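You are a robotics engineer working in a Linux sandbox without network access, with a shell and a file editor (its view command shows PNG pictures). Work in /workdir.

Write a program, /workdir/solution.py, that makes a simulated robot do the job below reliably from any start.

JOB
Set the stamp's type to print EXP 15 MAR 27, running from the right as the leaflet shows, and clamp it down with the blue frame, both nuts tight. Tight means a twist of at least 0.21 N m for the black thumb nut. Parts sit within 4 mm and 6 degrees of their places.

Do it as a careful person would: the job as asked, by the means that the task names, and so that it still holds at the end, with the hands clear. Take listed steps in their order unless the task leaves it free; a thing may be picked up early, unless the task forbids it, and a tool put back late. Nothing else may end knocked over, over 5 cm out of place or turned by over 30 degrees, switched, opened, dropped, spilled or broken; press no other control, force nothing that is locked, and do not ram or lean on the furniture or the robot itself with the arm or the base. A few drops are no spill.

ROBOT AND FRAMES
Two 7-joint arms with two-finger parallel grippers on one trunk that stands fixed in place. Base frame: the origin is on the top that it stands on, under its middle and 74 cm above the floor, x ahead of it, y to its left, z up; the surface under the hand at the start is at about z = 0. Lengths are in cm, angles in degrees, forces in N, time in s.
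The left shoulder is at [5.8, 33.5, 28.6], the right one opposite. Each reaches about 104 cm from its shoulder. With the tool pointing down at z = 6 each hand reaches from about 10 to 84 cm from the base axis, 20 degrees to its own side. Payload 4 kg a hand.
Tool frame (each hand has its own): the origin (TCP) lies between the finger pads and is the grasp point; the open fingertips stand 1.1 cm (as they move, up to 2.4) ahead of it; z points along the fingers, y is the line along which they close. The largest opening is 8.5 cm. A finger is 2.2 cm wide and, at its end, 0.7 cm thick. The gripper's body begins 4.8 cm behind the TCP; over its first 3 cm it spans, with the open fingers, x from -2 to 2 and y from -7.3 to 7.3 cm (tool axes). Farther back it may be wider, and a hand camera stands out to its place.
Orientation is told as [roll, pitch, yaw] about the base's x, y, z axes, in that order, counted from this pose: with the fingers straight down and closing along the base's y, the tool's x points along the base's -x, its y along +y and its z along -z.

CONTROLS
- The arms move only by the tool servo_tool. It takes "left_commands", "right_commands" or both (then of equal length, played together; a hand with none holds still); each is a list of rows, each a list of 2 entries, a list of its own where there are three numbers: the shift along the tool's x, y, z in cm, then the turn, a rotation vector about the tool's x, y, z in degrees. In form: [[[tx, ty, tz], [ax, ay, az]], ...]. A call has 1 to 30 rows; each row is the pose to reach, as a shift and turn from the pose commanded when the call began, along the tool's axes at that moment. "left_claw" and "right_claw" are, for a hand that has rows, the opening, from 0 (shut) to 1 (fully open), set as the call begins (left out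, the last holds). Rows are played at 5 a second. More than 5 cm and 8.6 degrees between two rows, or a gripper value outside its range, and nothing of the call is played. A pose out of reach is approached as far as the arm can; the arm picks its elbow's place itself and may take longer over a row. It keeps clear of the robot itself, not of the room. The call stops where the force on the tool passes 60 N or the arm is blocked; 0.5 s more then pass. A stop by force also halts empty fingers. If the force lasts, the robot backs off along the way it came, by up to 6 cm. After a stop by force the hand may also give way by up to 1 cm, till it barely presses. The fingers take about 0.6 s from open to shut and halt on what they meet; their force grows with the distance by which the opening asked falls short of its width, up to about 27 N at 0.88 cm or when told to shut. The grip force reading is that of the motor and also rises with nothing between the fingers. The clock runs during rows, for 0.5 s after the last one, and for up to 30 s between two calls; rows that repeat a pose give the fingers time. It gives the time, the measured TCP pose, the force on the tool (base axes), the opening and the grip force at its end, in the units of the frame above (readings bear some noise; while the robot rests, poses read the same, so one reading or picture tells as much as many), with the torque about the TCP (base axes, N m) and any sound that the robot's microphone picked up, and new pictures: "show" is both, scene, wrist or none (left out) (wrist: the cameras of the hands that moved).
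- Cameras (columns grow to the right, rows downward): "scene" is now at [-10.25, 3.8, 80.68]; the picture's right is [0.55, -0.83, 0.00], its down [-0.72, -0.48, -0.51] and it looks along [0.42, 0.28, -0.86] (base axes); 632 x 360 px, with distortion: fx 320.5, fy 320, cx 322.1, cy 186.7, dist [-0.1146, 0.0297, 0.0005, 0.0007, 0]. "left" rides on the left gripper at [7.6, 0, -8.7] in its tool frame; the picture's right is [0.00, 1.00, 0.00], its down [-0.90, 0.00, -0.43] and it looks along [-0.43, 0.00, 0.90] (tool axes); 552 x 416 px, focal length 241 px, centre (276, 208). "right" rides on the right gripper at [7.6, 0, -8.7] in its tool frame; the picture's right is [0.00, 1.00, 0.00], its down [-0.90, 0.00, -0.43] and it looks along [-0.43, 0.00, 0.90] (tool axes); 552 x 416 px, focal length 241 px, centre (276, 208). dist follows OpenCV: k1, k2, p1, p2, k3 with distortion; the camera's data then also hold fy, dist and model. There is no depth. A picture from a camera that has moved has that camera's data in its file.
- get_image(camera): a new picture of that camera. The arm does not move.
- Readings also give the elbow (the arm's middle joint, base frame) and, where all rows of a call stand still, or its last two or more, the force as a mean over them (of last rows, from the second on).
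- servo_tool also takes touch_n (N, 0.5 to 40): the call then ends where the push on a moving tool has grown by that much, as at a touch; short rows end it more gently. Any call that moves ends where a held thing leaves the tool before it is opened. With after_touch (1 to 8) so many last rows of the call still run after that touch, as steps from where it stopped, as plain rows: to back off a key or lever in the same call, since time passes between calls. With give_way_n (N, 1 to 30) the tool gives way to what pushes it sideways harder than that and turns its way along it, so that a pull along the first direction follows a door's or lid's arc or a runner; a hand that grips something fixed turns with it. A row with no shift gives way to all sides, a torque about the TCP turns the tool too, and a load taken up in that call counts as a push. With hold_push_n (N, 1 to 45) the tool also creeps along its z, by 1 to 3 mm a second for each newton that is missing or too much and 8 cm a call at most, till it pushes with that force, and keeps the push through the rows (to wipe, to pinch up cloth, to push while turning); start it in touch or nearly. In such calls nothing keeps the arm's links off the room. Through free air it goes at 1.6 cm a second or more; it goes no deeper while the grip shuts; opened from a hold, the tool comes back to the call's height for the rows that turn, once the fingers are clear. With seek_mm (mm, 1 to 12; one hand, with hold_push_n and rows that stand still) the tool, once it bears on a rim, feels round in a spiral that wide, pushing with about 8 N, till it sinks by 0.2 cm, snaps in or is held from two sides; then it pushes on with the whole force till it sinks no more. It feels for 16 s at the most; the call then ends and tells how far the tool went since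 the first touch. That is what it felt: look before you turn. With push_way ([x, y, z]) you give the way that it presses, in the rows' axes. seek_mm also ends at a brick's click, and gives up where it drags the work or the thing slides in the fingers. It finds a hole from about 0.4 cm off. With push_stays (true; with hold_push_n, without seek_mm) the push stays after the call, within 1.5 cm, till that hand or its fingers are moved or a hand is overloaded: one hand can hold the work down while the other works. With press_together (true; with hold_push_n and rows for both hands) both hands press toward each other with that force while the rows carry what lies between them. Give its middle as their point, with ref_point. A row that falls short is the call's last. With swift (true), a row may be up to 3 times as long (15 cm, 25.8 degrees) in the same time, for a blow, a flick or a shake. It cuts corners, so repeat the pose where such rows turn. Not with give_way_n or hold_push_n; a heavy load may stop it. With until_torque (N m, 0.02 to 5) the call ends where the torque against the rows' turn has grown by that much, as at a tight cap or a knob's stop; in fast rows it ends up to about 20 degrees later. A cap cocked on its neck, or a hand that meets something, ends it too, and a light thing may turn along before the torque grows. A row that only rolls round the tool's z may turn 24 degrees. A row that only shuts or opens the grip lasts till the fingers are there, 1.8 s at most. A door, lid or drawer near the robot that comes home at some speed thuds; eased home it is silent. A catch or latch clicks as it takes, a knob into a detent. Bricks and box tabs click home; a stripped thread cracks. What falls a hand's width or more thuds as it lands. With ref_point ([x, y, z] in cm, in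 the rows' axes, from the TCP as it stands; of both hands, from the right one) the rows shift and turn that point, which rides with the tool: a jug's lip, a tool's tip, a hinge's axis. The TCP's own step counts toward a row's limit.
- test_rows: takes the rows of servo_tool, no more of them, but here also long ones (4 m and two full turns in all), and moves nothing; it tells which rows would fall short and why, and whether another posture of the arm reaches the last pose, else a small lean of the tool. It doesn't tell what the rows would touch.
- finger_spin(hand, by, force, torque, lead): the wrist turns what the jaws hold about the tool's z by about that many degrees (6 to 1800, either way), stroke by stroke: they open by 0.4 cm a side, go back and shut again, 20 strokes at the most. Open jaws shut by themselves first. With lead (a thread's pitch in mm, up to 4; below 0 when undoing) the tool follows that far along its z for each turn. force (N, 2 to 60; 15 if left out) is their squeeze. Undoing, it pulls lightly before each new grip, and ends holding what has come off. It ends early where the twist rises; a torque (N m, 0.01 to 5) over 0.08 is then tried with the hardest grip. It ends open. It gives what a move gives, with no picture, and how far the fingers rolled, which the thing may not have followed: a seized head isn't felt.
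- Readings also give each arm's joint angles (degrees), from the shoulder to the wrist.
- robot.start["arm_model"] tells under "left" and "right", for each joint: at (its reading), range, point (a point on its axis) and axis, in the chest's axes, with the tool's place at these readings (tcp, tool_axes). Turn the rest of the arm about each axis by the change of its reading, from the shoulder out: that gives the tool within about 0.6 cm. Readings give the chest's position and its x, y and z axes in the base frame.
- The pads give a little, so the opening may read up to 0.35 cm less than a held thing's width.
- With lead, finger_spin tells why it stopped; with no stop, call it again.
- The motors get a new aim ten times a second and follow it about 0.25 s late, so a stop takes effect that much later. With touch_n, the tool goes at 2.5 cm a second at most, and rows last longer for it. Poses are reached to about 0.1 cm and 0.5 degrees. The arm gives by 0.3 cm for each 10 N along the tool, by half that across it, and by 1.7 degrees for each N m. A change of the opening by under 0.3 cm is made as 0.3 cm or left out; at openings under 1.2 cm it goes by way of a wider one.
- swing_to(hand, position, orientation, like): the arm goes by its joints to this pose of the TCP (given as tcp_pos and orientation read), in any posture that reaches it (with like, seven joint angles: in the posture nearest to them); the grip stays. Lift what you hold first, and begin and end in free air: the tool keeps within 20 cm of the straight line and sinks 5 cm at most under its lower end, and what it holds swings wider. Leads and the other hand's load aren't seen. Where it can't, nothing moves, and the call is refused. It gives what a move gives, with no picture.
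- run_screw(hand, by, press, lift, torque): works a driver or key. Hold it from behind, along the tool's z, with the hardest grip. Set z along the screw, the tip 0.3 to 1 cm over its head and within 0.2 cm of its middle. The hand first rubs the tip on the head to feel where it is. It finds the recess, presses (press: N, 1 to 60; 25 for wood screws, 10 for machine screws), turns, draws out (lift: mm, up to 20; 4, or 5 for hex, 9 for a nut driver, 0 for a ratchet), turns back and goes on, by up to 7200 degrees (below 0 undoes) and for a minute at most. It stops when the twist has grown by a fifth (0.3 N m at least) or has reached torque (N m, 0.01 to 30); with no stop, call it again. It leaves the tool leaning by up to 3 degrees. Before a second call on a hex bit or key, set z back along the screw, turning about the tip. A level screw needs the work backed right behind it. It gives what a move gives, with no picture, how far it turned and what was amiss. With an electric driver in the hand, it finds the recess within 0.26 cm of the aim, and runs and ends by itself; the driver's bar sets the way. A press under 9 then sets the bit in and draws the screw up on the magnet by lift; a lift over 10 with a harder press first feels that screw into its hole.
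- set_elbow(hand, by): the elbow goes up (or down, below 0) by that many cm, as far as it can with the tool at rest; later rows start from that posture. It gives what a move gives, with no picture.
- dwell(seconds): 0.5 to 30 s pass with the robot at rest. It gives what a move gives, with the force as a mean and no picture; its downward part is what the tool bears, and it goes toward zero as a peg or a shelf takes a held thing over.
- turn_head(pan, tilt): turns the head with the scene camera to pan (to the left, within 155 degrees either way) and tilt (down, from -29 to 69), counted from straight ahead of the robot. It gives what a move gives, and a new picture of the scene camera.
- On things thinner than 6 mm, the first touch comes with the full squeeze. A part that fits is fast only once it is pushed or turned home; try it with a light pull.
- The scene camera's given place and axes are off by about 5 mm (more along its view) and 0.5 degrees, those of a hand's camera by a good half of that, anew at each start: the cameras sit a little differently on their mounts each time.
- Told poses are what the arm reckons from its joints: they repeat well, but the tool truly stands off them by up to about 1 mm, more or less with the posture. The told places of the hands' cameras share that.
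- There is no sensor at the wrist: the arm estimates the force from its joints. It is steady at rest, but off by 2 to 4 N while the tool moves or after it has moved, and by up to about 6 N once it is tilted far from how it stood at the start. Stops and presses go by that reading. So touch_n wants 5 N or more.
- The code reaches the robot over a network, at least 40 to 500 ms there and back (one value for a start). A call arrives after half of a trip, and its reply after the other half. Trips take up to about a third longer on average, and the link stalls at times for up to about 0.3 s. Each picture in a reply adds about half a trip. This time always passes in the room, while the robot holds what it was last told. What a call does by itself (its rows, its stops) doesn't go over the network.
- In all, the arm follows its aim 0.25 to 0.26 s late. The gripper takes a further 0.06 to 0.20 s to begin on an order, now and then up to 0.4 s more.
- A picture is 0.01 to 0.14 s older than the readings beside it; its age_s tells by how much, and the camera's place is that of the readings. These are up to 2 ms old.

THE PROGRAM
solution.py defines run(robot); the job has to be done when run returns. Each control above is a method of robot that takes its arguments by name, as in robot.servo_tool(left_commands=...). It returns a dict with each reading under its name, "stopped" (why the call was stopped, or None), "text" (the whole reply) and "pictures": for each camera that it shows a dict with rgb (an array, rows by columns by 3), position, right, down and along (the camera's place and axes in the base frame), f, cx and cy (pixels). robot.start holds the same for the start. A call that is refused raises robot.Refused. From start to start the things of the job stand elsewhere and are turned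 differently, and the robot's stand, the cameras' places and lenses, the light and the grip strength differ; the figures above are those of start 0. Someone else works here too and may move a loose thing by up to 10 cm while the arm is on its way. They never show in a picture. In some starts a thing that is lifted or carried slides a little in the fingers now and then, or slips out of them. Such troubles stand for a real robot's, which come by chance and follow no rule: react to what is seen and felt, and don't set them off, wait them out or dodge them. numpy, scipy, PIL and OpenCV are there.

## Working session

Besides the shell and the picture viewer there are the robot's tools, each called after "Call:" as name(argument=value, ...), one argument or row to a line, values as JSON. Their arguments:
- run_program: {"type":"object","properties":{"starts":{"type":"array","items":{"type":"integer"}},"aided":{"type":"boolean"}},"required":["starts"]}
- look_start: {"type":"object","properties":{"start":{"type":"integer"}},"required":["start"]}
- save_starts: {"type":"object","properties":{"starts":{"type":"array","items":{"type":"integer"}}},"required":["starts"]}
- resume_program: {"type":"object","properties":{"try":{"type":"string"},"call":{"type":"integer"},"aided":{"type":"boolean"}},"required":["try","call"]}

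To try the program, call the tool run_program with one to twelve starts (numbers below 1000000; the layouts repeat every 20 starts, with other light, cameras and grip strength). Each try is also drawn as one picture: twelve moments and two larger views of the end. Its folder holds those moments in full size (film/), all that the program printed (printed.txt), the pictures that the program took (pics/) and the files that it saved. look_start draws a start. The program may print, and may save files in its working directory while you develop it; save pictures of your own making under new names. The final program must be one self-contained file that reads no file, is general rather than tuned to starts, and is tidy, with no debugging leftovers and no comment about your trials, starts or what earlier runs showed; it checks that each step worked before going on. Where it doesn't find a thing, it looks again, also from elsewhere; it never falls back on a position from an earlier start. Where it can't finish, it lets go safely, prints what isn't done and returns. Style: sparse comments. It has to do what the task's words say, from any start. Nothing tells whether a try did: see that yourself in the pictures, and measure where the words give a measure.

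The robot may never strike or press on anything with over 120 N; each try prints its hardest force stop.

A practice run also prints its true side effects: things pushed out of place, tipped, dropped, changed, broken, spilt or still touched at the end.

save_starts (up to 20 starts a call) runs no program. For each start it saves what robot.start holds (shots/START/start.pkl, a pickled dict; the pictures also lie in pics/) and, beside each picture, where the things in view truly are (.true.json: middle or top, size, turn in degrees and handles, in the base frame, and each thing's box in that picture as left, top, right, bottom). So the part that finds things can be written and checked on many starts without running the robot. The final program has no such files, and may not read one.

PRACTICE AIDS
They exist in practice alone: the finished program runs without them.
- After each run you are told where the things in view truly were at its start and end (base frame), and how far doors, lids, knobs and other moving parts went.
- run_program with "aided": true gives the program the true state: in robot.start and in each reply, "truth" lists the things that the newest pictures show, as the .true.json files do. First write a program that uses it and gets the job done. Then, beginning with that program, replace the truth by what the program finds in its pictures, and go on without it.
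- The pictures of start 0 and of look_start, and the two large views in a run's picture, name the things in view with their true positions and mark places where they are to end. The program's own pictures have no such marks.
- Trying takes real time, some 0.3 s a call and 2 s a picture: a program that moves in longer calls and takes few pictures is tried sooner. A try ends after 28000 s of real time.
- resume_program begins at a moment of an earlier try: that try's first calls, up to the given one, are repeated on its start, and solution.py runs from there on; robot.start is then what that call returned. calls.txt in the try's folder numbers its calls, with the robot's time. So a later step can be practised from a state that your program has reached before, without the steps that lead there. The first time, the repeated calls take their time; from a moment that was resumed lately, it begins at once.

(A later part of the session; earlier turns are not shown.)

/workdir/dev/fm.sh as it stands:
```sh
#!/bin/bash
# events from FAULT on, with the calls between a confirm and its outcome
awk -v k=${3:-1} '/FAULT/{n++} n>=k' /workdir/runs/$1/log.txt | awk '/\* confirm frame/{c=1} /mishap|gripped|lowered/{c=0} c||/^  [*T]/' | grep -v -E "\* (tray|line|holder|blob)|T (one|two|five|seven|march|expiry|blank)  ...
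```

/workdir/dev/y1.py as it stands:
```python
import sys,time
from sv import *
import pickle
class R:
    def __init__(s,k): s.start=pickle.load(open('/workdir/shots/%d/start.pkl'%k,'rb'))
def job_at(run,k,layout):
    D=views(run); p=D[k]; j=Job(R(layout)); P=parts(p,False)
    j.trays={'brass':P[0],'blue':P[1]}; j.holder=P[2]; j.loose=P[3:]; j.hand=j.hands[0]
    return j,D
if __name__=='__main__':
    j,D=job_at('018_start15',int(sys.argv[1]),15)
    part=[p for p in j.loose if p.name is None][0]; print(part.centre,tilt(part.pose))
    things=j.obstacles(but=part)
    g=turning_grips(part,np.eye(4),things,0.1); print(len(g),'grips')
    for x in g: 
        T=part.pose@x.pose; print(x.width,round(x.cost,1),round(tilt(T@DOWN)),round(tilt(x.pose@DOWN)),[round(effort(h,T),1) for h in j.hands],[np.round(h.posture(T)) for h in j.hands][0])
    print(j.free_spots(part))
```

```bash
cd /workdir/dev; cat b_see.py
```

```text
# ---------------------------------------------------------------- parts

def box(x0, x1, y0, y1, z0, z1):
    return np.array([(x, y, z) for x in (x0, x1) for y in (y0, y1) for z in (z0, z1)], float)


def disc(radius, z0, z1, x=0.0, sides=20):
    angles = np.linspace(0, 2 * np.pi, sides, endpoint=False)
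    return np.array([(x + radius * np.cos(a), radius * np.sin(a), z) for a in angles for z in (z0, z1)])


def ring(points):
    points = np.array(points, float)
    return list(zip(points, np.roll(points, -1, axis=0)))


def rectangle(x, y, z):
    return ring([(-x, -y, z), (x, -y, z), (x, y, z), (-x, y, z)])


def circle(radius, z, x=0.0, sides=20):
    return ring(disc(radius, z, z, x, sides)[::2])


def pieces(edges, length):
    """The edges cut into stretches of about that length, with small gaps between them."""
    stretches = []
    for a, b in np.array(edges, float):
        count = max(1, round(np.linalg.norm(b - a) / length))
        stretches += [[a + (b - a) * (k + s) / count for s in (0.12, 0.88)] for k in range(count)]
    return np.array(stretches)


class Shape:
    """Convex solids of one material, the edges that show on them, and the ways they can rest on a flat."""

    def __init__(self, solids, edges=(), material=None, rests=()):
        self.solids, self.edges, self.material = solids, edges, material
        self.rests = [np.eye(4), *rests]
        self.planes = [np.unique(ConvexHull(solid).equations.round(5), axis=0) for solid in solids]
        self.corners = np.vstack(solids)
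        self.size = np.ptp(self.corners, axis=0)
        self.middle = self.corners.min(axis=0) + self.size / 2
        self.radius = np.linalg.norm(self.corners - self.middle, axis=1).max()

    def standing(self, attitude, spot):
        """The pose with that attitude whose middle is over the spot and whose lowest corner is at its height."""
        middle = apply(attitude, self.middle)
        return shift(spot[0] - middle[0], spot[1] - middle[1], spot[2] - apply(attitude, self.corners)[:, 2].min()) @ attitude


class Part:
    def __init__(self, shape, pose, name=None):
        self.shape, self.pose, self.name = shape, pose, name

    def at(self, pose):
        return Part(self.shape, pose, self.name)

    @property
    def centre(self):
        return apply(self.pose, self.shape.middle)

    @property
    def corners(self):
        return apply(self.pose, self.shape.corners)

    @property
    def solids(self):
        return [apply(self.pose, solid) for solid in self.shape.solids]

    def distance(self, points):
        """How far the points are outside the part, at least; negative inside."""
        local = (points - self.pose[:3, 3]) @ self.pose[:3, :3]
        return np.min([(local @ planes[:, :3].T + planes[:, 3]).max(axis=-1) for planes in self.shape.planes], axis=0)

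    def hides(self, points, eye):
        points, eye = apply(inv(self.pose), points), apply(inv(self.pose), eye)
        hidden = np.zeros(len(points), bool)
        for planes in self.shape.planes:
            start, end = points @ planes[:, :3].T + planes[:, 3] + 0.02, planes[:, :3] @ eye + planes[:, 3] + 0.02
            crossing = start / np.where(np.abs(start - end) < 1e-9, 1e-9, start - end)
            enters = np.where(start > end, crossing, 0).max(axis=1)
            leaves = np.where(start > end, 1, crossing).min(axis=1)
            hidden |= np.maximum(enters, 0) < np.minimum(leaves, 1)
        return hidden


def clearance(points, things, enough=1.0):
    """The least distance from the points to the table and the things, or `enough` where it is more."""
    least = min(enough, points[:, 2].min())
    for thing in things:
        local = (points - thing.pose[:3, 3]) @ thing.pose[:3, :3]
        near = (np.abs(local - thing.shape.middle) < thing.shape.size / 2 + enough).all(axis=1)
        if near.any():
            least = min(least, thing.distance(points[near]).min())
    return least


def type_shape(width, height):
    x = width / 2
    profile = [(-1.1, 0), (1.1, 0), (1.1, 1.2), (0.8, 1.2), (0.8, height), (-0.8, height), (-0.8, 1.2), (-1.1, 1.2)]
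    edges = [edge for side in (-x, x) for edge in ring([(side, y, z) for y, z in profile])]
    edges += [((-x, y, z), (x, y, z)) for y, z in profile]
    rests = [turn(y=90), turn(x=90 + np.degrees(np.arctan2(0.3, height - 1.2))), turn(x=180)]
    return Shape([box(-x, x, -1.1, 1.1, 0, 1.2), box(-x, x, -0.8, 0.8, 0, height)], pieces(edges, 0.7), 'brass', rests)


def holder_shape():
    solids = [box(-12.2, 12.2, -3, 3, 0, 1.4), box(-11.8, -6.7, -2.3, 2.3, 0, 2.6), box(6.7, 11.8, -2.3, 2.3, 0, 2.6),
              box(-11.8, 11.8, -2.3, -1.15, 0, 2.6), box(-11.8, 11.8, 1.15, 2.3, 0, 2.6),
              disc(0.28, 2.6, STUD_TOP, -STUD, 8), disc(0.28, 2.6, STUD_TOP, STUD, 8)]
    edges = rectangle(12.2, 3, 1.4) + rectangle(11.8, 2.3, 2.6) + rectangle(6.7, 1.15, 2.6) + rectangle(6.7, 1.15, 1.4)
    edges += [((-6, -3, 0), (6, -3, 0)), ((-6, -2.3, 1.4), (6, -2.3, 1.4))]
    edges += [edge for x in (-6, 6) for edge in (((x, -3, 0), (x, -3, 1.4)), ((x, -2.3, 1.4), (x, -3, 1.4)))]
    return Shape(solids, pieces(edges, 1.0))


def clamped_shape():
    """The holder with the frame on it."""
    top = pieces(rectangle(11.6, 2, NUT_SEAT) + rectangle(6.8, 0.9, NUT_SEAT), 0.7)
    return Shape(HOLDER.solids + [solid + [0, 0, FRAME_SEAT] for solid in FRAME.solids], np.r_[HOLDER.edges, top])


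def frame_shape():
    solids = [box(-11.6, -6.8, -2, 2, 0, 0.5), box(6.8, 11.6, -2, 2, 0, 0.5),
              box(-11.6, 11.6, -2, -0.9, 0, 0.5), box(-11.6, 11.6, 0.9, 2, 0, 0.5)]
    edges = [edge for z in (0, 0.5) for edge in rectangle(11.6, 2, z) + rectangle(6.8, 0.9, z)]
    return Shape(solids, pieces(edges + circle(0.38, 0.5, -STUD, 6) + circle(0.38, 0.5, STUD, 6), 1.0), 'blue')


def nut_shape():
    edges = circle(1.385, 0.45) + circle(1.385, 1.4) + circle(0.93, 0, sides=14) + circle(0.35, 0, sides=6) + circle(0.35, 1.4, sides=6)
    return Shape([disc(1.4, 0.45, 1.4), disc(0.93, 0, 0.45)], pieces(edges, 1.0), 'black', [turn(y=90), turn(x=180)])


def tray_shape(x, y, fittings=()):
    rims = [rim * [s, s, 1] for rim in (box(x - 0.6, x, -y, y, 0, 1.2), box(-x, x, y - 0.6, y, 0, 1.2)) for s in (1, -1)]
    edges = [np.multiply(edge, [s, s, 1]) for s in (1, -1)
             for edge in (((x, 2 - y, 1.2), (x, y - 2, 1.2)), ((2 - x, y, 1.2), (x - 2, y, 1.2)))]
    return Shape([box(-x, x, -y, y, 0, 0.6), *rims, *fittings], pieces(edges, 2.0), 'brown')


def pads_shape():
    """The outline that the pads of the open fingers show to the hand camera."""
    outline = np.array([(0.98, 5.03, -2.4), (0.98, 5.02, 0.95), (0.98, 4.21, 0.95), (-0.96, 4.21, 0.95), (-0.96, 4.21, -2.6)])
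    edges = np.stack([outline[:-1], outline[1:]], axis=1)
    return Shape([box(-0.9, 0.9, 4.3, 4.9, -2, 0.9)], pieces(np.r_[edges, edges * [1, -1, 1]], 0.55))


def gripper_solids(opening):
    """Convex pieces of the gripper in the tool frame: pads first, then links and palm."""
    y, z = opening / 2, tip_length(opening)
    halves = [box(-1.1, 1.1, y, y + 0.75, z - 3.75, z),
              box(-0.7, 0.7, y + 0.7, y + 1.4, z - 3.75, z - 0.6),
              box(-1.4, 1.4, y, y + 2.0, z - 5.2, z - 3.6),
              np.r_[box(-2, 2, y - 0.1, y + 1.8, z - 5.6, z - 5.2), box(-2, 2, 0.6, 2.2, -8.6, -8)],
              np.r_[box(-1.4, 1.4, y + 1.2, y + 3.3, z - 5.6, z - 4.2), box(-1.4, 1.4, 3, 6.9, -8.6, -7.4)]]
    return [solid * [1, side, 1] for solid in halves for side in (1, -1)] + [box(-3, 3, -3.7, 3.7, -8.6, -6.0)]


STUD, STUD_TOP = 10.0, 4.8
SLOT_END, SLOT_FLOOR, FRAME_SEAT, NUT_SEAT, THREAD_START = 6.7, 1.4, 2.6, 3.1, 3.7
HOLDER, FRAME, NUT, PADS = holder_shape(), frame_shape(), nut_shape(), pads_shape()
CLAMPED, STUD_END = clamped_shape(), Shape([disc(0.29, NUT_SEAT - 0.25, STUD_TOP - 0.15)], material='bare')
WORD, DIGIT, BLANK = type_shape(3.3, 2.6), type_shape(1.3, 2.6), type_shape(1.3, 2.3)
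TYPE_TRAY = tray_shape(10, 9.5)
CLAMP_TRAY = tray_shape(13.5, 7.5, [box(x - 0.5, x + 0.5, -0.5, 5.5, 0, 1.8) for x in (-8, 8)])
SHAPES = {'brass': [WORD, DIGIT, BLANK], 'blue': [FRAME], 'black': [NUT]}


# ---------------------------------------------------------------- pictures

def ramp(value, low, high):
    return np.clip((value - low) / (high - low), 0, 1)


def round_kernel(size):
    return cv2.getStructuringElement(cv2.MORPH_ELLIPSE, (size, size))


class Blob:
    def __init__(self, outline):
        self.outline = outline
        self.area = cv2.contourArea(np.float32(outline[:, :2]))
        (x, y), (a, b), angle = cv2.minAreaRect(np.float32(outline[:, :2]))
        self.centre, self.length, self.width = np.array([x, y, outline[0, 2]]), max(a, b), min(a, b)
        self.pose = shift(x, y) @ turn(z=angle + 90 * (b > a))


class View:
    """A picture with its camera, and how much each pixel looks like each material."""

    def __init__(self, picture, camera, tool=None, opening=None):
        self.rgb = picture['rgb'].astype(np.float32)
        self.size = np.array(self.rgb.shape[1::-1])
        self.focus = np.array([picture['f'], picture.get('fy', picture['f'])])
        self.middle = np.array([picture['cx'], picture['cy']]) - 0.5
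        self.dist = np.array(picture.get('dist', [0.0] * 5))
        self.camera, self.eye = camera, camera[:3, 3]
        self.clear = np.ones(self.rgb.shape[:2], np.float32)
        if tool is not None:
            gripper = [self.project(apply(tool, solid)) for solid in gripper_solids(opening)]
            self.clear = cv2.erode(self.clear - (painted(gripper, self.size, fine=1) > 0), np.ones((5, 5)))
        soft = cv2.GaussianBlur(self.rgb, (0, 0), 0.7) + 3
        red, green, blue = np.moveaxis(np.log(soft / self.table_colour(soft)), 2, 0)
        warm, yellow = red - green, green - blue
        brass = np.minimum(ramp(yellow - 1.25 * warm, 0.05, 0.19), ramp(yellow, 0.08, 0.3))
        brass = np.maximum(brass, ramp(yellow - warm, 0.04, 0.1) * ramp(yellow, 0.13, 0.21) * ramp(green, -0.5, -0.25))
        cool = -warm - 0.5 * yellow
        bluish = np.maximum(ramp(cool, 0.1, 0.4), ramp(cool, 0.1, 0.21) * ramp(blue, -0.9, -0.55))
        grey = (1 - ramp(warm, 0.05, 0.2)) * (1 - brass) * (1 - bluish)
        rim = cv2.erode(green, cv2.circle(np.zeros((17, 17), np.uint8), (8, 8), 8, 1))
        holes = ramp(rim - green, 0.2, 0.5) * (cv2.blur(grey, (19, 19)) > 0.6) * self.clear
        self.layers = {'brass': brass, 'blue': bluish, 'bare': 1 - bluish, 'red': ramp(warm - yellow, 0.15, 0.55),
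                       'brown': np.minimum(ramp(warm, 0.08, 0.2), ramp(yellow, 0.06, 0.16)),
                       'black': grey * ramp(-np.maximum(red, blue), 0.45, 0.85), 'hole': cv2.dilate(holes, round_kernel(17))}

    def table_colour(self, soft):
        pixels = soft[::4, ::4][self.clear[::4, ::4] > 0]
        for limit in (0.2, 0.1):
            tint = np.log(pixels / pixels[:, 1:2])
            middle = np.median(tint, axis=0) if limit < 0.2 else 0
            pixels = pixels[np.abs(tint - middle).max(axis=1) < limit]
        return np.median(pixels[pixels[:, 1] >= np.median(pixels[:, 1])], axis=0)

    def depth(self, points):
        return (np.asarray(points) - self.eye) @ self.camera[:3, 2]

    def project(self, points):
        local = (np.asarray(points) - self.eye) @ self.camera[:3, :3]
        flat = local[..., :2] / np.maximum(local[..., 2:], 0.5)
        if self.dist.any():
            k1, k2, p1, p2, k3 = self.dist
            x, y = flat[..., 0], flat[..., 1]
            r2 = x * x + y * y
            gain = 1 + r2 * (k1 + r2 * (k2 + r2 * k3))
            flat = np.stack([x * gain + 2 * p1 * x * y + p2 * (r2 + 2 * x * x),
                             y * gain + 2 * p2 * x * y + p1 * (r2 + 2 * y * y)], axis=-1)
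        return flat * self.focus + self.middle

    def meet(self, pixels, height):
        """Where the pixels' rays meet the level plane at that height."""
        flat = ((np.asarray(pixels, float) - self.middle) / self.focus).reshape(-1, 1, 2)
        flat = cv2.undistortPoints(flat, np.eye(3), self.dist)[:, 0]
        rays = np.c_[flat, np.ones(len(flat))] @ self.camera[:3, :3].T
        points = self.eye + rays * (height - self.eye[2]) / np.minimum(rays[:, 2:], -0.01)
        return points.reshape(np.shape(pixels)[:-1] + (3,))

    def sample(self, layer, points):
        """The layer's values where the points (a grid of them) show."""
        pixels = np.clip(self.project(points), -9, 9999).astype(np.float32)
        return cv2.remap(layer, pixels[..., 0], pixels[..., 1], cv2.INTER_LINEAR)

    def shows(self, points):
        """Which points are in the picture and not behind the gripper."""
        return (self.depth(points) > 3) & (self.sample(self.clear, points[None])[0] > 0.99)

    def blobs(self, materials, height, least, known=()):
        """The blobs of these materials, of at least that area, that the known parts don't explain."""
        mask = (np.max([self.layers[material] for material in materials], axis=0) * self.clear > 0.45).astype(np.uint8)
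        if known:
            covered = painted([self.project(solid) for part in known for solid in part.solids], self.size, fine=1)
            mask[cv2.dilate(covered, round_kernel(5)) > 0] = 0
        outlines = cv2.findContours(cv2.morphologyEx(mask, cv2.MORPH_CLOSE, round_kernel(3)), cv2.RETR_EXTERNAL, cv2.CHAIN_APPROX_NONE)[0]
        blobs = [Blob(self.meet(outline[:, 0], height)) for outline in outlines if len(outline) > 5]
        return [blob for blob in blobs if blob.area >= least]

    def overlooks(self, point, margin):
        """Whether the picture shows the point steeply from above, with some of its surroundings."""
        sight = self.eye - point
        around = point + margin * np.array([(1, 0, 0), (-1, 0, 0), (0, 1, 0), (0, -1, 0)])
        return sight[2] > 0.72 * np.linalg.norm(sight) and self.shows(around).all()

    def edges_near(self, a, b, reach):
        """For stretches from pixel a to pixel b: a point on the nearest real edge, its normal and its strength."""
        length = np.linalg.norm(b - a, axis=1)
        normal = (b - a)[:, ::-1] * [-1, 1] / np.maximum(length, 1e-6)[:, None]
        offsets = np.arange(-reach - 3, reach + 3.1, 0.25)
        along = a[:, None] + (b - a)[:, None] * np.linspace(0.05, 0.95, 8)[:, None]
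        grid = (along[:, :, None] + normal[:, None, None] * offsets[:, None]).reshape(-1, len(offsets), 2)
        profile = cv2.remap(self.rgb, *np.moveaxis(grid.astype(np.float32), 2, 0), cv2.INTER_CUBIC,
                            borderMode=cv2.BORDER_REPLICATE).reshape(len(a), 8, -1, 3).mean(axis=1)
        slope = gaussian_filter1d(4 * np.linalg.norm(gaussian_filter1d(profile, 2, axis=1, order=1), axis=2), 2, axis=1)
        peaks = (slope[:, 1:-1] >= slope[:, :-2]) & (slope[:, 1:-1] > slope[:, 2:]) & (np.abs(offsets[1:-1]) <= reach)
        merit = peaks * np.sqrt(slope[:, 1:-1]) * np.exp(-(offsets[1:-1] / reach) ** 2)
        best = merit.argmax(axis=1) + 1
        before, peak, after = (slope[np.arange(len(a)), best + k] for k in (-1, 0, 1))
        offset = offsets[best] + 0.125 * np.clip((before - after) / np.minimum(before - 2 * peak + after, -1e-9), -2, 2)
        strength = (merit.max(axis=1) > 0) * ramp(peak, 1.5, 9.5) * np.sqrt(np.minimum(1, length / 8))
        return (a + b) / 2 + normal * offset[:, None], normal, strength


def painted(outlines, size, fine=4):
    """The share of each pixel that the hulls of these sets of pixels cover."""
    canvas = np.zeros((size[1] * fine, size[0] * fine), np.uint8)
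    for pixels in outlines:
        corners = np.round(np.clip((pixels + 0.5) * fine - 0.5, -2e4, 2e4) * 8).astype(np.int32)
        cv2.fillConvexPoly(canvas, cv2.convexHull(corners), 255, shift=3)
    return cv2.resize(canvas, tuple(size), interpolation=cv2.INTER_AREA) / np.float32(255)


class Patch:
    """A small map of the blob of one material that a view shows at a point."""

    def __init__(self, view, material, point, radius, others):
        self.view, self.size = view, 48 if radius < 6 else 96
        ball = np.clip(view.project(point + radius * np.r_[np.eye(3), -np.eye(3)]), 0, view.size)
        self.step = max(np.ptp(ball, axis=0).max() / self.size, 0.1)
        self.corner = (ball.min(axis=0) + ball.max(axis=0) - self.step * (self.size - 1)) / 2
        self.pixels = (self.corner + self.step * np.indices((self.size, self.size)).T).astype(np.float32)
        self.found, self.weight = self.taken(view.layers[material]), self.taken(view.clear)
        level = view.meet(self.pixels, point[2]).reshape(-1, 3)
        for other in others:
            if np.linalg.norm(other.centre - point) < other.shape.radius + 2 * radius:
                alike = other.shape.material == material
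                mask = self.cover(other) > 0 if alike else other.hides(level, view.eye).reshape(self.size, -1)
                self.weight *= 1 - cv2.dilate(mask.astype(np.float32), round_kernel(3))
        middle = (view.project(point) - self.corner) / self.step
        if radius < 6:
            tight, wide = (cv2.morphologyEx(self.found * self.weight, cv2.MORPH_CLOSE, round_kernel(k)) for k in (3, 9))
            self.found = np.maximum(tight, np.minimum(wide, 2 * self.taken(view.layers['black']) + tight))
            self.found *= self.nearest_blob(cv2.morphologyEx(self.found * self.weight, cv2.MORPH_OPEN, round_kernel(3)), middle)
        else:
            # A long part may show in several blobs, so the farther ones count neither for nor against it.
            self.weight = np.maximum(self.weight, self.found * self.taken(view.clear))
            self.weight *= 1 - self.found * (1 - self.nearest_blob(self.found * self.weight, middle))

    def taken(self, layer):
        return cv2.remap(cv2.GaussianBlur(layer, (0, 0), 0.4 * self.step), self.pixels, None, cv2.INTER_LINEAR)

    @staticmethod
    def nearest_blob(shares, pixel):
        count, labels, stats, middles = cv2.connectedComponentsWithStats((shares > 0.5).astype(np.uint8))
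        if count < 2:
            return 1
        nearest = 1 + np.argmin(np.linalg.norm(middles[1:] - pixel, axis=1) - np.sqrt(stats[1:, 4]))
        return cv2.dilate((labels == nearest).astype(np.uint8), round_kernel(5))

    def cover(self, part):
        return painted([(self.view.project(solid) - self.corner) / self.step for solid in part.solids], [self.size] * 2)

    def footprint(self, height):
        return self.view.meet(self.pixels[::2, ::2][(self.found * self.weight)[::2, ::2] > 0.5], height)

    def centroid(self):
        mass = self.found * self.weight + 1e-6
        return (self.pixels * mass[..., None]).sum(axis=(0, 1)) / mass.sum()


# ---------------------------------------------------------------- fitting

LEVEL = (1, 1, 0.01, 0.01, 0.01, 10)
LOOSE = (1, 1, 1, 20, 20, 20)


def nudged(part, step, pivot=None):
    pivot = part.centre if pivot is None else pivot
    return part.at(shift(*(pivot + step[:3])) @ turn(*step[3:]) @ shift(*-pivot) @ part.pose)


def improve(errors, step, spread, probe, scale):
    """One robust Gauss-Newton round on a pose step whose expected size is `spread`."""
    now = errors(step)
    slopes = np.zeros((len(now), 6))
    for k in np.flatnonzero(np.array(spread) > 0.02):
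        change = np.eye(6)[k] * probe[k // 3]
        slopes[:, k] = (errors(step + change) - errors(step - change)) / (2 * change[k])
    weighted = slopes.T / (1 + (now / scale) ** 2)
    prior = np.diag(1 / np.square(spread))
    return step - np.linalg.solve(weighted @ slopes + prior, weighted @ now + prior @ step)


def fit_edges(views, part, spread, reaches=(3, 2, 1.5), others=(), pivot=None):
    """Moves the part till its edges lie on those in the views; also tells the share that do."""
    step, found = np.zeros(6), []

    def errors(step):
        middles = apply(nudged(part, step, pivot).pose, part.shape.edges.mean(axis=1))
        return np.concatenate([((view.project(middles[shown]) - point) * normal).sum(axis=1) * strength
                               for view, shown, point, normal, strength in found]) / 0.5

    for reach in reaches:
        current, found = nudged(part, step, pivot), []
        ends = apply(current.pose, part.shape.edges).reshape(-1, 3)
        for view in views:
            shown = view.shows(ends)
            for blocker in [current, *others]:
                if np.linalg.norm(blocker.centre - current.centre) < blocker.shape.radius + part.shape.radius + 3:
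                    shown &= ~blocker.hides(ends, view.eye)
            shown = shown.reshape(-1, 2).all(axis=1)
            if shown.any():
                pixels = view.project(ends.reshape(-1, 2, 3)[shown])
                found.append((view, shown, *view.edges_near(pixels[:, 0], pixels[:, 1], reach)))
        if not found:
            return part, 0.0
        for _ in range(3):
            step = improve(errors, step, spread, (0.01, 0.1), reach / 2)
    strength = np.concatenate([item[4] for item in found])
    near = np.abs(errors(step)) * 0.5 < 0.8 * strength
    return nudged(part, step, pivot), float(np.sum(strength * near) / (len(strength) + 3))


def overlap(patches, part, stray=1.0):
    """How well the part's outline and the patches' blobs agree, from 0 to 1; `stray` weighs what lies outside it."""
    covers = [patch.cover(part) for patch in patches]
    both = sum((np.minimum(cover, patch.found) * patch.weight).sum() for cover, patch in zip(covers, patches))
    either = sum(((cover + stray * np.maximum(patch.found - cover, 0)) * patch.weight).sum() for cover, patch in zip(covers, patches))
    return both / (either + 2)


def fit_outline(patches, part, spread, rounds=5):
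    def errors(step):
        moved = nudged(part, step)
        return np.concatenate([cv2.GaussianBlur((patch.cover(moved) - patch.found) * patch.weight, (0, 0), 1.0).ravel()
                               for patch in patches]) / 0.25

    step = np.zeros(6)
    for _ in range(rounds):
        step = improve(errors, step, spread, (0.15, 10 / part.shape.radius), 4.0)
    return nudged(part, step)


def floors_under(points, things):
    """The heights of the surfaces that lie under a fair share of the points."""
    columns = np.stack(np.broadcast_arrays(points[:, :1], points[:, 1:2], np.arange(0, 4.1, 0.1)), axis=2)
    tops = np.zeros(len(points), int)
    for thing in things:
        if np.linalg.norm(points - thing.centre, axis=1).min() < thing.shape.radius:
            tops = np.maximum(tops, ((thing.distance(columns) < 0.03) * np.arange(columns.shape[1])).max(axis=1))
    counts = np.bincount(tops)
    return [0.1 * k for k in np.argsort(-counts)[:3] if counts[k] > 0.04 * len(points)]


def crossing(patches, guess):
    """The point that the patches' blobs show, near the guess in height."""
    heights = guess[2] + np.arange(-1.5, 3, 0.1)
    points = np.array([[patch.view.meet(pixel, z) for z in heights] for patch in patches for pixel in [patch.centroid()]])
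    return points.mean(axis=0)[np.argmin(points.var(axis=0).sum(axis=1) + 0.001 * (heights - guess[2]) ** 2)]
```

```bash
cd /workdir/dev; cat b2_read.py; python z4.py 025_start196; ./fm.sh 025_start196 30; cat sv.py
```

```text
# ---------------------------------------------------------------- telling the parts

def glyphs(names, drawing):
    """Bitmaps of 0.1 cm a cell, mirrored as they stand on the type."""
    rows = [line.split() for line in drawing.strip().splitlines()]
    cells = [np.float32([[cell == '.' for cell in row[k][::-1]] for row in rows]) for k in range(len(names))]
    return {name: cv2.GaussianBlur(np.pad(bitmap, 1, constant_values=1), (0, 0), 0.6) for name, bitmap in zip(names, cells)}


GLYPH_HEIGHT = 2.72
GLYPHS = {WORD: glyphs(['EXP', 'MAR', 'APR'], """
    #########.###....###.#######.. ###....###.....##.....######.. ....###....#######...######...
    #########..###..###..########. ###....###....####....#######. ...#####...########..#######..
    ###........###..###..###..#### ####..####....####....##...### ...#####...##...###..##...###.
    ###.........######...###...### ####..####....####....##...### ...##.##...##....##..##...###.
    ###..........####....###...### ####..####...######...##...### ..###.###..##...###..##...###.
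    ########.....####....###..#### ##.####.##...##..##...#######. ..##...##..########..#######..
    ########.....####....########. ##.####.##...##..##...######.. ..##...##..#######...######...
    ###..........####....#######.. ##.####.##..########..##.###.. .#########.##........##.###...
    ###.........######...###...... ##..##..##..########..##..###. .#########.##........##..###..
    ###........###..###..###...... ##..##..##..##....##..##..###. .##.....##.##........##..###..
    ###........###..###..###...... ##......##.###....###.##...### ###.....#####........##...###.
    #########.###....###.###...... ##......##.##......##.##...### ##.......####........##...###.
    #########.###....###.###...... ##......##.##......##.##....## ##.......####........##....###
    """), DIGIT: glyphs(['1', '2', '4', '5', '7', '8'], """
    ...###... ..#####.. ....####. .#######. ######### ..#####..
    .#####... .#######. ....####. .#######. ######### .#######.
    ######... .##...### ...#####. .##...... ......### .##...##.
    ...###... .##...### ...#####. .##...... ......##. ###...###
    ...###... ......##. ..##.###. .#####... .....###. .##...##.
    ...###... .....###. .###.###. ########. .....##.. ..#####..
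    ...###... ....###.. .##..###. ###..###. ....###.. ..#####..
    ...###... ...###... ##...###. ......### ....##... .##...##.
    ...###... ..###.... ######### ......### ...###... ###...###
    ...###... .###..... ######### ##....### ...###... ###...###
    ...###... .##...... .....###. ###..###. ...##.... ###...###
    ######### ######### .....###. .#######. ..###.... .#######.
    ######### ######### .....###. ..####... ..###.... ..#####..
    """)}


def top_face(view, part, height, margin):
    """The top of a piece of type as a square-on picture; None where it doesn't show."""
    x, y = part.shape.size[0] / 2 + margin, 0.8 + margin
    grid = np.stack(np.broadcast_arrays(np.arange(-x, x + 0.01, 0.1), np.arange(y, -y - 0.01, -0.1)[:, None], height), axis=2)
    sight = view.eye - part.centre
    if sight @ part.pose[:3, 2] < 0.55 * np.linalg.norm(sight) or not view.shows(apply(part.pose, [[0, 0, height]]))[0]:
        return None
    return view.sample(view.rgb, apply(part.pose, grid))[..., :2].mean(axis=2)


def ink(face):
    """How much of a face is dark strokes; the edge of a shadow doesn't count."""
    return cv2.morphologyEx(face, cv2.MORPH_BLACKHAT, np.ones((5, 5))).mean() / face.mean()


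def read(views, part):
    """The piece named and turned as its top reads, and how sure that is (None where the top doesn't show)."""
    height, margin = (2.3, -0.2) if part.shape is BLANK else (GLYPH_HEIGHT, 0.2)
    faces = [face for view in views if (face := top_face(view, part, height, margin)) is not None]
    if not faces:
        return part, None
    if part.shape is BLANK:
        sure = 1 - 10 * np.mean([ink(face) for face in faces])
        return Part(BLANK, part.pose, 'blank' if sure > 0.55 else part.name), sure
    readings = []
    for (name, bitmap), half_turns in product(GLYPHS[part.shape].items(), (0, 1)):
        match = np.mean([cv2.matchTemplate(face, np.rot90(bitmap, 2 * half_turns).copy(), cv2.TM_CCOEFF_NORMED).max()
                         * ramp(ink(face[3:-3, 3:-3]), 0.015, 0.045) for face in faces])
        expected = name == part.name and not half_turns
        readings.append((match + 0.12 * expected, match, name, half_turns))
    score, sure, name, half_turns = max(readings)
    if score < 0.65:
        return Part(part.shape, part.pose), sure
    return Part(part.shape, part.pose @ turn(z=180 * half_turns), name), sure


def lettered(view, shape, spot, margin=1.0):
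    """The upright piece near the spot whose lettering fits the picture best."""
    best = (-1, None)
    for yaw in range(0, 360, 10):
        part = Part(shape, shift(*spot) @ turn(z=yaw))
        face = top_face(view, part, GLYPH_HEIGHT, margin)
        for bitmap in GLYPHS[shape].values() if face is not None else ():
            match = cv2.matchTemplate(face, bitmap, cv2.TM_CCOEFF_NORMED)
            _, sure, _, (column, row) = cv2.minMaxLoc(match)
            if sure > best[0]:
                best = sure, part.at(part.pose @ shift(0.1 * column - 0.05 * (match.shape[1] - 1), 0.05 * (len(match) - 1) - 0.1 * row))
    return [best[1]] if best[0] > 0.65 else []


BORE = cv2.GaussianBlur(np.float32(np.hypot(*np.indices((17, 17)) - 8) > 3.4), (0, 0), 0.8)


def bore(view, top, reach):
    """The point near the given one, level with it, that looks most like a nut's hole; and how much it does."""
    steps = np.arange(-0.8 - reach, 0.81 + reach, 0.1)
    grid = top + np.stack(np.broadcast_arrays(steps, steps[:, None], 0), axis=2)
    match = cv2.matchTemplate(view.sample(view.rgb, grid).mean(axis=2), BORE, cv2.TM_CCOEFF_NORMED)
    _, sure, _, (column, row) = cv2.minMaxLoc(match)
    return grid[row + 8, column + 8], sure


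def bored(view, spot, others):
    """The nut near the spot, upright and upturned, if a hole shows there and the floor is at that height."""
    hole, sure = bore(view, np.add(spot, [0, 0, 1.4]), 1.8)
    if sure < 0.6 or spot[2] not in floors_under(hole + disc(0.8, 0, 0), others):
        return []
    return [Part(NUT, NUT.standing(rest, (*hole[:2], spot[2]))) for rest in NUT.rests[::2]]


def settle(views, patches, part, spread, others):
    """Fits the part's edges from a near pose; gives it with a merit of about 1 for a true find."""
    twists = (0, -9, 9) if part.shape.material == 'brass' else (0,)
    fits = [fit_edges(views, nudged(part, np.array([0, 0, 0, 0, 0, twist])), spread, others=others) for twist in twists]
    part, support = max(fits, key=lambda fit: fit[1])
    merit = overlap(patches, part)
    if part.shape.material == 'brass':
        part, sure = read(views, part)
        if sure is not None and part.shape is BLANK:
            merit += 0.4 * min(sure - 0.55, 0.05)
        elif sure is not None:
            merit = max(merit, 3 * sure - 1.7) + 0.4 * (sure - 0.55)
    elif part.shape is NUT and abs(part.pose[2, 2]) > 0.95:
        # A nut's shadow looks as black as itself and its top may glare, so a clear hole counts in place of the outline.
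        sure = np.mean([bore(view, part.centre + [0, 0, 0.7], 0.1)[1] for view in views])
        merit = max(merit, 0.85 * ramp(sure, 0.5, 0.85) * max(overlap(patches, part, stray=0.1), ramp(support, 0.2, 0.6)))
    return part, merit + 0.3 * support


def resting_guesses(patches, shape, rest, floor):
    """The two most likely headings of a part that rests in this way."""
    height = apply(shape.standing(rest, (0, 0, floor)), shape.middle)[2]
    x, y, _ = np.mean([patch.view.meet(patch.centroid(), height) for patch in patches], axis=0)
    lengthwise = bearing(Blob(patches[0].footprint(height)).pose[:, 0])
    turned = [Part(shape, shape.standing(turn(z=lengthwise + yaw) @ rest, (x, y, floor))) for yaw in range(0, 360, 15)]
    turned.sort(key=lambda part: -overlap(patches, part))
    _, across, up = turned[0].pose[:3, :3].T
    unlike = [part for part in turned if min(abs(part.pose[:3, 1] @ across), part.pose[:3, 2] @ up) < 0.75]
    slides = [shift(x=share * shape.radius) for share in (0, -0.15, 0.15, -0.3, 0.3, -0.45, 0.45)]
    return [max((part.at(part.pose @ slide) for slide in slides), key=lambda slid: overlap(patches, slid))
            for part in turned[:1] + unlike[:1]]


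def recognise(views, shapes, point, others):
    """The part that best explains the blob at the point, and its merit."""
    radius = max(shape.radius for shape in shapes) + 1.2
    patches = [Patch(view, shapes[0].material, point, radius, others) for view in views if view.shows(point[None])[0]]
    patches = [patch for patch in patches if (patch.found * patch.weight > 0.5).sum() > 30]
    if not patches:
        return None, 0.0
    centre = crossing(patches, point)
    floors = floors_under(np.vstack([patch.footprint(centre[2]) for patch in patches]), others)
    guesses = [part for shape in shapes for rest in shape.rests for floor in floors
               for part in resting_guesses(patches, shape, rest, floor)]
    guesses.sort(key=lambda part: -overlap(patches, part))
    guesses = [fit_outline(patches, part, LEVEL) for part in guesses[:9]]
    guesses += [part for shape in shapes if shape in GLYPHS for floor in floors
                for part in lettered(patches[0].view, shape, (*point[:2], floor))]
    guesses += [part for floor in {0, *floors} if NUT in shapes for part in bored(patches[0].view, (*point[:2], floor), others)]
    fits = sorted((settle(views, patches, part, LEVEL, others) for part in guesses), key=lambda fit: -fit[1])
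    if len(patches) > 1:
        attitudes = [turn(z=yaw) @ turn(*np.multiply(axis, tilt)) for yaw in range(0, 360, 30)
                     for axis in ((1, 0), (0, 1)) for tilt in (30, 60, 135)]
        leaning = [Part(shape, shift(*centre) @ attitude @ shift(*-shape.middle)) for shape in shapes for attitude in attitudes]
        leaning.sort(key=lambda part: -overlap(patches, part))
        rolls = [(fits[0][0], 35), (fits[0][0], -35)] + [(part, 0) for part, _ in fits[:3]]
        for part in leaning[:3] + [nudged(part, np.r_[centre - part.centre, roll * part.pose[:3, 0]]) for part, roll in rolls]:
            part, merit = settle(views, patches, fit_outline(patches, part, LOOSE, rounds=8), LOOSE, others)
            afloat = abs(clearance(apply(part.pose, part.shape.edges.reshape(-1, 3)), others))
            fits.append((part, merit - 0.06 - 0.4 * max(0, afloat - 0.2)))
    return max(fits, key=lambda fit: fit[1])


def calibrated_mount(picture, told):
    """The hand camera's pose on the tool, from where it sees the open pads; and how well those fit."""
    view, fits = View(picture, told), []
    for offset in sorted(product((0, -0.35, 0.35), repeat=3), key=lambda offset: np.abs(offset).sum()):
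        pads, _ = fit_edges([view], Part(PADS, shift(*offset)), [0.3] * 6, (10, 6, 4, 3, 2, 1.5), pivot=view.eye)
        fits.append(fit_edges([view], Part(PADS, shift(*pads.pose[:3, 3])), [0.3] * 6, (4, 3, 2, 1.5, 1.5), pivot=view.eye))
        if fits[-1][1] > 0.78:
            break
    pads, support = max(fits, key=lambda fit: fit[1])
    return inv(pads.pose) @ told if support > 0.65 else told, support


def told_camera(picture):
    camera = shift(*picture['position'])
    camera[:3, :3] = Rotation.from_matrix(np.transpose([picture['right'], picture['down'], picture['along']])).as_matrix()
    return camera
025_start196 32 [ 26.7 -26.7   2.4] roll -35 pitch 3 1.13 | direct None | rescue None 0.1s
drag [ 27.395 -27.168   4.45 ] [ 3.183 -2.422  0.   ]
  * FAULT ('frame', 'drop', 0.5, (0, 0), (0, 0, 0))
  T clamp frame [25.0, -26.0, 7.0] 42.0 0
  T clamp frame [26.7, -26.7, 2.4] 53.0 36
  * SLIP frame [24.92 -25.98 7.03]
  * mishap
  * inspect 3 (None [26.73 -26.71 2.36] -127.27 145.09) 1.13
  * drag [27.39 -27.17 4.45] [3.18 -2.42 0.00]
  * inspect 3 (None [26.72 -26.71 2.37] -127.32 144.99) 1.13
  * drag [27.39 -27.16 4.46] [3.18 -2.43 0.00]
  * inspect 3 (None [26.73 -26.71 2.42] -127.31 144.89) 1.12
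  * drag [27.39 -27.17 4.50] [3.18 -2.42 0.00]
  * inspect 3 (None [26.74 -26.72 2.40] -127.20 144.75) 1.13
  * drag [27.41 -27.17 4.48] [3.19 -2.42 0.00]
  * inspect 3 (None [26.73 -26.70 2.37] -127.23 144.62) 1.13
  * drag [27.40 -27.16 4.45] [3.19 -2.42 0.00]
  * inspect 3 (None [26.74 -26.72 2.40] -127.25 145.46) 1.12
  * drag [27.40 -27.17 4.49] [3.18 -2.42 0.00]
  * inspect 3 (None [26.70 -26.72 2.38] -127.24 145.16) 1.13
  * drag [27.37 -27.17 4.46] [3.18 -2.42 0.00]
  * inspect 3 (None [26.74 -26.72 2.37] -127.25 145.12) 1.13
  * drag [27.40 -27.17 4.46] [3.18 -2.42 0.00]
  * inspect 3 (None [26.74 -26.72 2.39] -127.26 145.31) 1.13
  * drag [27.40 -27.18 4.48] [3.18 -2.42 0.00]
  * inspect 3 (None [26.73 -26.72 2.40] -127.32 144.89) 1.13
  * drag [27.39 -27.18 4.49] [3.18 -2.43 0.00]
  * inspect 3 (None [26.73 -26.73 2.38] -127.22 144.76) 1.12
  * drag [27.40 -27.19 4.46] [3.19 -2.42 0.00]
  * inspect 3 (None [26.73 -26.72 2.36] -127.27 144.84) 1.12
  * drag [27.39 -27.18 4.45] [3.18 -2.42 0.00]
  * inspect 3 (None [26.72 -26.72 2.36] -127.24 145.29) 1.13
# sv.py run k1 k2 ... [-h half] : overlay views
import sys,pickle,glob
from lib import *
def views(run):
    d=glob.glob('/workdir/runs/%s*'%run)[0]; D=pickle.load(open(d+'/views.pkl','rb'))
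    for p in D: p['rgb']=cv2.imdecode(p['png'],1)
    return D
def parts(p,held=True):
    L=[Part(globals()[s],T,n) for s,T,n in p['things']]
    if held and p['held']: L.append(Part(globals()[p['held'][0]],p['held'][1],p['held'][2]))
    return L
if __name__=='__main__':
    a=sys.argv[1:]; raw='raw' in a; a=[x for x in a if x!='raw']
    D=views(a[0]); ks=list(map(int,a[1:])); sc=2 if len(ks)<5 else 1
    ims=[cv2.resize(overlay(V(D[k]),[] if raw else parts(D[k]),sc),(552*sc,416*sc)) for k in ks]
    for k,im in zip(ks,ims): cv2.putText(im,str(k),(5,20),0,.7,(255,0,0),2)
    c=min(len(ims),2 if sc==2 else 3)
    while len(ims)%c: ims.append(ims[0]*0)
    cv2.imwrite('/tmp/v.png',np.vstack([np.hstack(ims[i:i+c]) for i in range(0,len(ims),c)])[...,::-1])
```

```bash
cd /workdir/dev; python sv.py 025_start196 31 32; awk '/FAULT/{n++} n>=1' /workdir/runs/025_start196/log.txt | sed -n 1,60p | cut -c1-170
```

```text
  * FAULT ('frame', 'drop', 0.5, (0, 0), (0, 0, 0))
#161 306s servo r [27.88, -23.32, 8.7] [0.0, 0.1, -137.7] F[1.5, -0.9, -0.5] o4.00 J[34, 17, 13, 142, -10, 22, 30] E[16, -27, 69]    
  T clamp frame [25.0, -26.0, 7.0] 42.0 0
#162 308s servo r [27.84, -23.31, 8.69] [0.0, 0.1, -137.7] F[2.5, -0.6, 1.5] o6.00 J[34, 17, 13, 142, -10, 22, 30] E[16, -27, 69] _claw=0.71   
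  T clamp frame [26.7, -26.7, 2.4] 53.0 36
#163 310s servo r [27.84, -23.32, 8.68] [0.0, 0.1, -137.7] F[2.5, -0.6, 1.4] o0.00 J[34, 17, 13, 142, -10, 22, 30] E[16, -27, 69] _claw=0.0   
  * SLIP frame [24.92 -25.98 7.03]
  * mishap
#165 313s servo r [24.02, -14.84, 15.14] [-0.2, -10.0, -149.9] F[1.2, 0.7, -0.1] o8.48 J[58, 14, 19, 126, -8, 51, -3] E[12, -24, 69] _claw=1.0   
#166 314s servo r [24.03, -14.84, 15.13] [-0.2, -10.0, -149.9] F[1.0, 0.5, -0.1] o8.48 J[58, 14, 19, 126, -8, 51, -3] E[12, -24, 69]  LOOK28  
  * holder [24.97 -14.21 -0.03] -90.14 0.87
  * line ()
#168 317s servo r [24.23, -26.38, 15.67] [-0.3, -9.9, -150.0] F[1.8, 1.8, 0.2] o8.48 J[44, 6, 25, 135, -1, 49, 12] E[10, -30, 70] _claw=1.0   
#169 318s servo r [24.25, -26.34, 15.66] [-0.2, -10.0, -149.9] F[1.7, 1.9, 0.3] o8.48 J[45, 6, 25, 135, -1, 49, 12] E[10, -30, 70]  LOOK29  
  * tray blue [26.43 -38.64 0.90] -4.63 0.42 0.86
  * blob [25.46 -28.22 1.80] 80.79 (None [25.84 -27.52 0.85] 52.93 0.00) 0.95
#171 322s servo r [25.06, -28.08, 16.43] [0.0, -10.1, 167.8] F[0.5, 2.4, -0.7] o8.48 J[38, 5, 32, 134, -8, 51, -13] E[10, -31, 70] _claw=1.0   
#172 323s servo r [25.05, -28.08, 16.42] [0.0, -10.1, 167.8] F[0.5, 2.3, -0.6] o8.48 J[38, 5, 32, 134, -8, 51, -13] E[10, -31, 70]  LOOK30  
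#174 325s servo r [27.58, -34.83, 15.7] [-0.1, -10.1, 167.8] F[0.3, 0.4, 1.1] o8.48 J[29, 10, 41, 132, -9, 51, 6] E[13, -30, 70]    
#175 326s servo r [27.58, -34.8, 15.71] [0.0, -10.1, 167.8] F[0.1, 0.6, 1.0] o8.48 J[29, 10, 41, 132, -9, 51, 6] E[13, -30, 70]  LOOK31  
#177 329s servo r [30.15, -23.04, 15.74] [0.0, -10.1, 167.8] F[0.6, 1.6, 0.4] o8.48 J[43, 14, 32, 126, -14, 53, -14] E[14, -26, 69]    
#178 330s servo r [30.14, -23.03, 15.73] [0.0, -10.1, 167.8] F[1.1, 1.1, 0.6] o8.48 J[43, 14, 32, 126, -14, 53, -13] E[14, -26, 69]  LOOK32  
  * inspect 3 (None [26.73 -26.71 2.36] -127.27 145.09) 1.13
  * drag [27.39 -27.17 4.45] [3.18 -2.42 0.00]
#180 335s servo r [26.02, -27.15, 15.68] [-0.3, -10.0, -150.1] F[3.1, 2.0, 0.0] o8.48 J[41, 8, 26, 133, -2, 50, 16] E[11, -29, 70] _claw=1.0   
#181 336s servo r [26.03, -27.15, 15.67] [-0.3, -10.1, -150.1] F[3.2, 2.0, 0.0] o8.48 J[41, 8, 26, 132, -2, 50, 16] E[11, -29, 70]  LOOK33  
  * tray blue [26.65 -38.66 0.90] -4.73 0.50 0.92
  * blob [25.78 -27.70 1.80] 89.67 (None [26.19 -26.96 0.85] 52.52 0.00) 1.03
#183 340s servo r [25.38, -27.56, 16.4] [-0.2, -10.0, 166.8] F[2.2, 1.0, 0.8] o8.48 J[38, 6, 32, 134, -8, 51, -14] E[10, -31, 70] _claw=1.0   
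#184 342s servo r [25.39, -27.55, 16.4] [-0.2, -10.0, 166.8] F[2.2, 1.0, 0.8] o8.48 J[38, 6, 32, 134, -8, 51, -14] E[10, -31, 70]  LOOK34  
#186 344s servo r [27.85, -34.32, 15.74] [-0.3, -10.0, 166.8] F[0.9, 1.5, -0.5] o8.48 J[29, 10, 41, 131, -9, 51, 5] E[13, -30, 70]    
#187 345s servo r [27.84, -34.29, 15.74] [-0.3, -9.9, 166.8] F[0.9, 1.5, -0.6] o8.48 J[30, 10, 41, 131, -9, 51, 5] E[13, -30, 70]  LOOK35  
#189 348s servo r [30.53, -22.56, 15.73] [-0.2, -10.0, 166.9] F[0.6, -0.3, 1.4] o8.48 J[43, 15, 32, 125, -15, 53, -14] E[14, -26, 69]    
#190 349s servo r [30.54, -22.59, 15.74] [-0.3, -10.0, 166.8] F[0.7, -0.1, 1.2] o8.48 J[43, 14, 32, 125, -15, 53, -14] E[14, -26, 69]  LOOK36  
  * inspect 3 (None [26.72 -26.71 2.37] -127.32 144.99) 1.13
  * drag [27.39 -27.16 4.46] [3.18 -2.43 0.00]
#192 354s servo r [26.05, -27.11, 15.69] [-0.4, -9.9, -150.1] F[1.6, 1.4, 1.0] o8.48 J[41, 8, 26, 133, -2, 50, 16] E[11, -29, 70] _claw=1.0   
#193 355s servo r [26.06, -27.11, 15.67] [-0.3, -9.9, -150.1] F[1.6, 1.5, 1.1] o8.48 J[41, 8, 26, 132, -2, 50, 16] E[11, -29, 70]  LOOK37  
  * tray blue [26.68 -38.67 0.90] -4.81 0.56 0.92
  * blob [25.81 -27.67 1.80] 90.06 (None [26.43 -26.62 0.25] 52.76 0.00) 1.03
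#195 359s servo r [25.43, -27.54, 16.39] [0.0, -9.8, 167.2] F[2.4, 2.2, 0.0] o8.48 J[38, 6, 31, 134, -8, 51, -14] E[10, -31, 70] _claw=1.0   
#196 360s servo r [25.44, -27.53, 16.39] [0.0, -9.8, 167.2] F[2.4, 2.2, 0.0] o8.48 J[38, 6, 31, 134, -8, 51, -14] E[10, -31, 70]  LOOK38  
#198 362s servo r [27.85, -34.3, 15.68] [-0.1, -9.9, 167.2] F[1.4, 2.2, 1.3] o8.48 J[30, 10, 41, 131, -9, 51, 5] E[13, -30, 70]    
#199 364s servo r [27.84, -34.26, 15.7] [-0.1, -9.8, 167.2] F[1.2, 2.2, 1.4] o8.48 J[30, 10, 41, 132, -9, 51, 5] E[13, -30, 70]  LOOK39  
#201 366s servo r [30.5, -22.56, 15.74] [0.0, -9.8, 167.3] F[0.6, 0.6, 0.0] o8.48 J[44, 15, 32, 125, -15, 53, -15] E[14, -26, 69]    
#202 367s servo r [30.5, -22.59, 15.76] [-0.1, -9.8, 167.2] F[0.6, 0.7, 0.0] o8.48 J[44, 14, 32, 125, -15, 53, -14] E[14, -26, 69]  LOOK40  
  * inspect 3 (None [26.73 -26.71 2.42] -127.31 144.89) 1.12
  * drag [27.39 -27.17 4.50] [3.18 -2.42 0.00]
#204 372s servo r [26.08, -27.09, 15.68] [0.1, -9.9, -150.0] F[2.4, 2.8, -0.5] o8.48 J[42, 8, 26, 133, -1, 50, 15] E[11, -29, 70] _claw=1.0   
#205 374s servo r [26.08, -27.08, 15.68] [0.1, -10.0, -150.0] F[2.4, 3.0, -0.5] o8.48 J[42, 8, 26, 133, -1, 50, 15] E[11, -29, 70]  LOOK41  
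  * tray blue [26.69 -38.65 0.90] -4.71 0.54 0.92
  * blob [25.78 -27.67 1.80] 89.52 (None [26.22 -26.89 0.25] 52.84 0.00) 1.02
#207 377s servo r [25.41, -27.54, 16.45] [0.1, -10.2, 167.4] F[1.2, 1.3, -0.3] o8.48 J[38, 6, 31, 134, -8, 52, -14] E[10, -31, 70] _claw=1.0   
#208 379s servo r [25.4, -27.53, 16.45] [0.1, -10.2, 167.5] F[1.0, 1.3, -0.2] o8.48 J[38, 6, 31, 134, -8, 52, -14] E[10, -31, 70]  LOOK42  
#210 381s servo r [27.86, -34.25, 15.71] [0.0, -10.3, 167.4] F[1.6, 3.9, 0.3] o8.48 J[29, 11, 40, 131, -9, 52, 5] E[13, -30, 70]    
#211 382s servo r [27.86, -34.23, 15.72] [0.1, -10.2, 167.5] F[1.7, 4.0, 0.4] o8.48 J[29, 10, 40, 131, -9, 52, 4] E[13, -30, 70]  LOOK43  
#213 385s servo r [30.49, -22.47, 15.74] [0.2, -10.2, 167.5] F[0.9, 1.5, 0.5] o8.48 J[43, 15, 31, 124, -15, 53, -15] E[15, -26, 69]    
#214 386s servo r [30.49, -22.51, 15.75] [0.1, -10.2, 167.5] F[0.8, 1.4, 0.5] o8.48 J[43, 15, 31, 125, -15, 53, -14] E[15, -26, 69]  LOOK44  
  * inspect 3 (None [26.74 -26.72 2.40] -127.20 144.75) 1.13
  * drag [27.41 -27.17 4.48] [3.19 -2.42 0.00]
```

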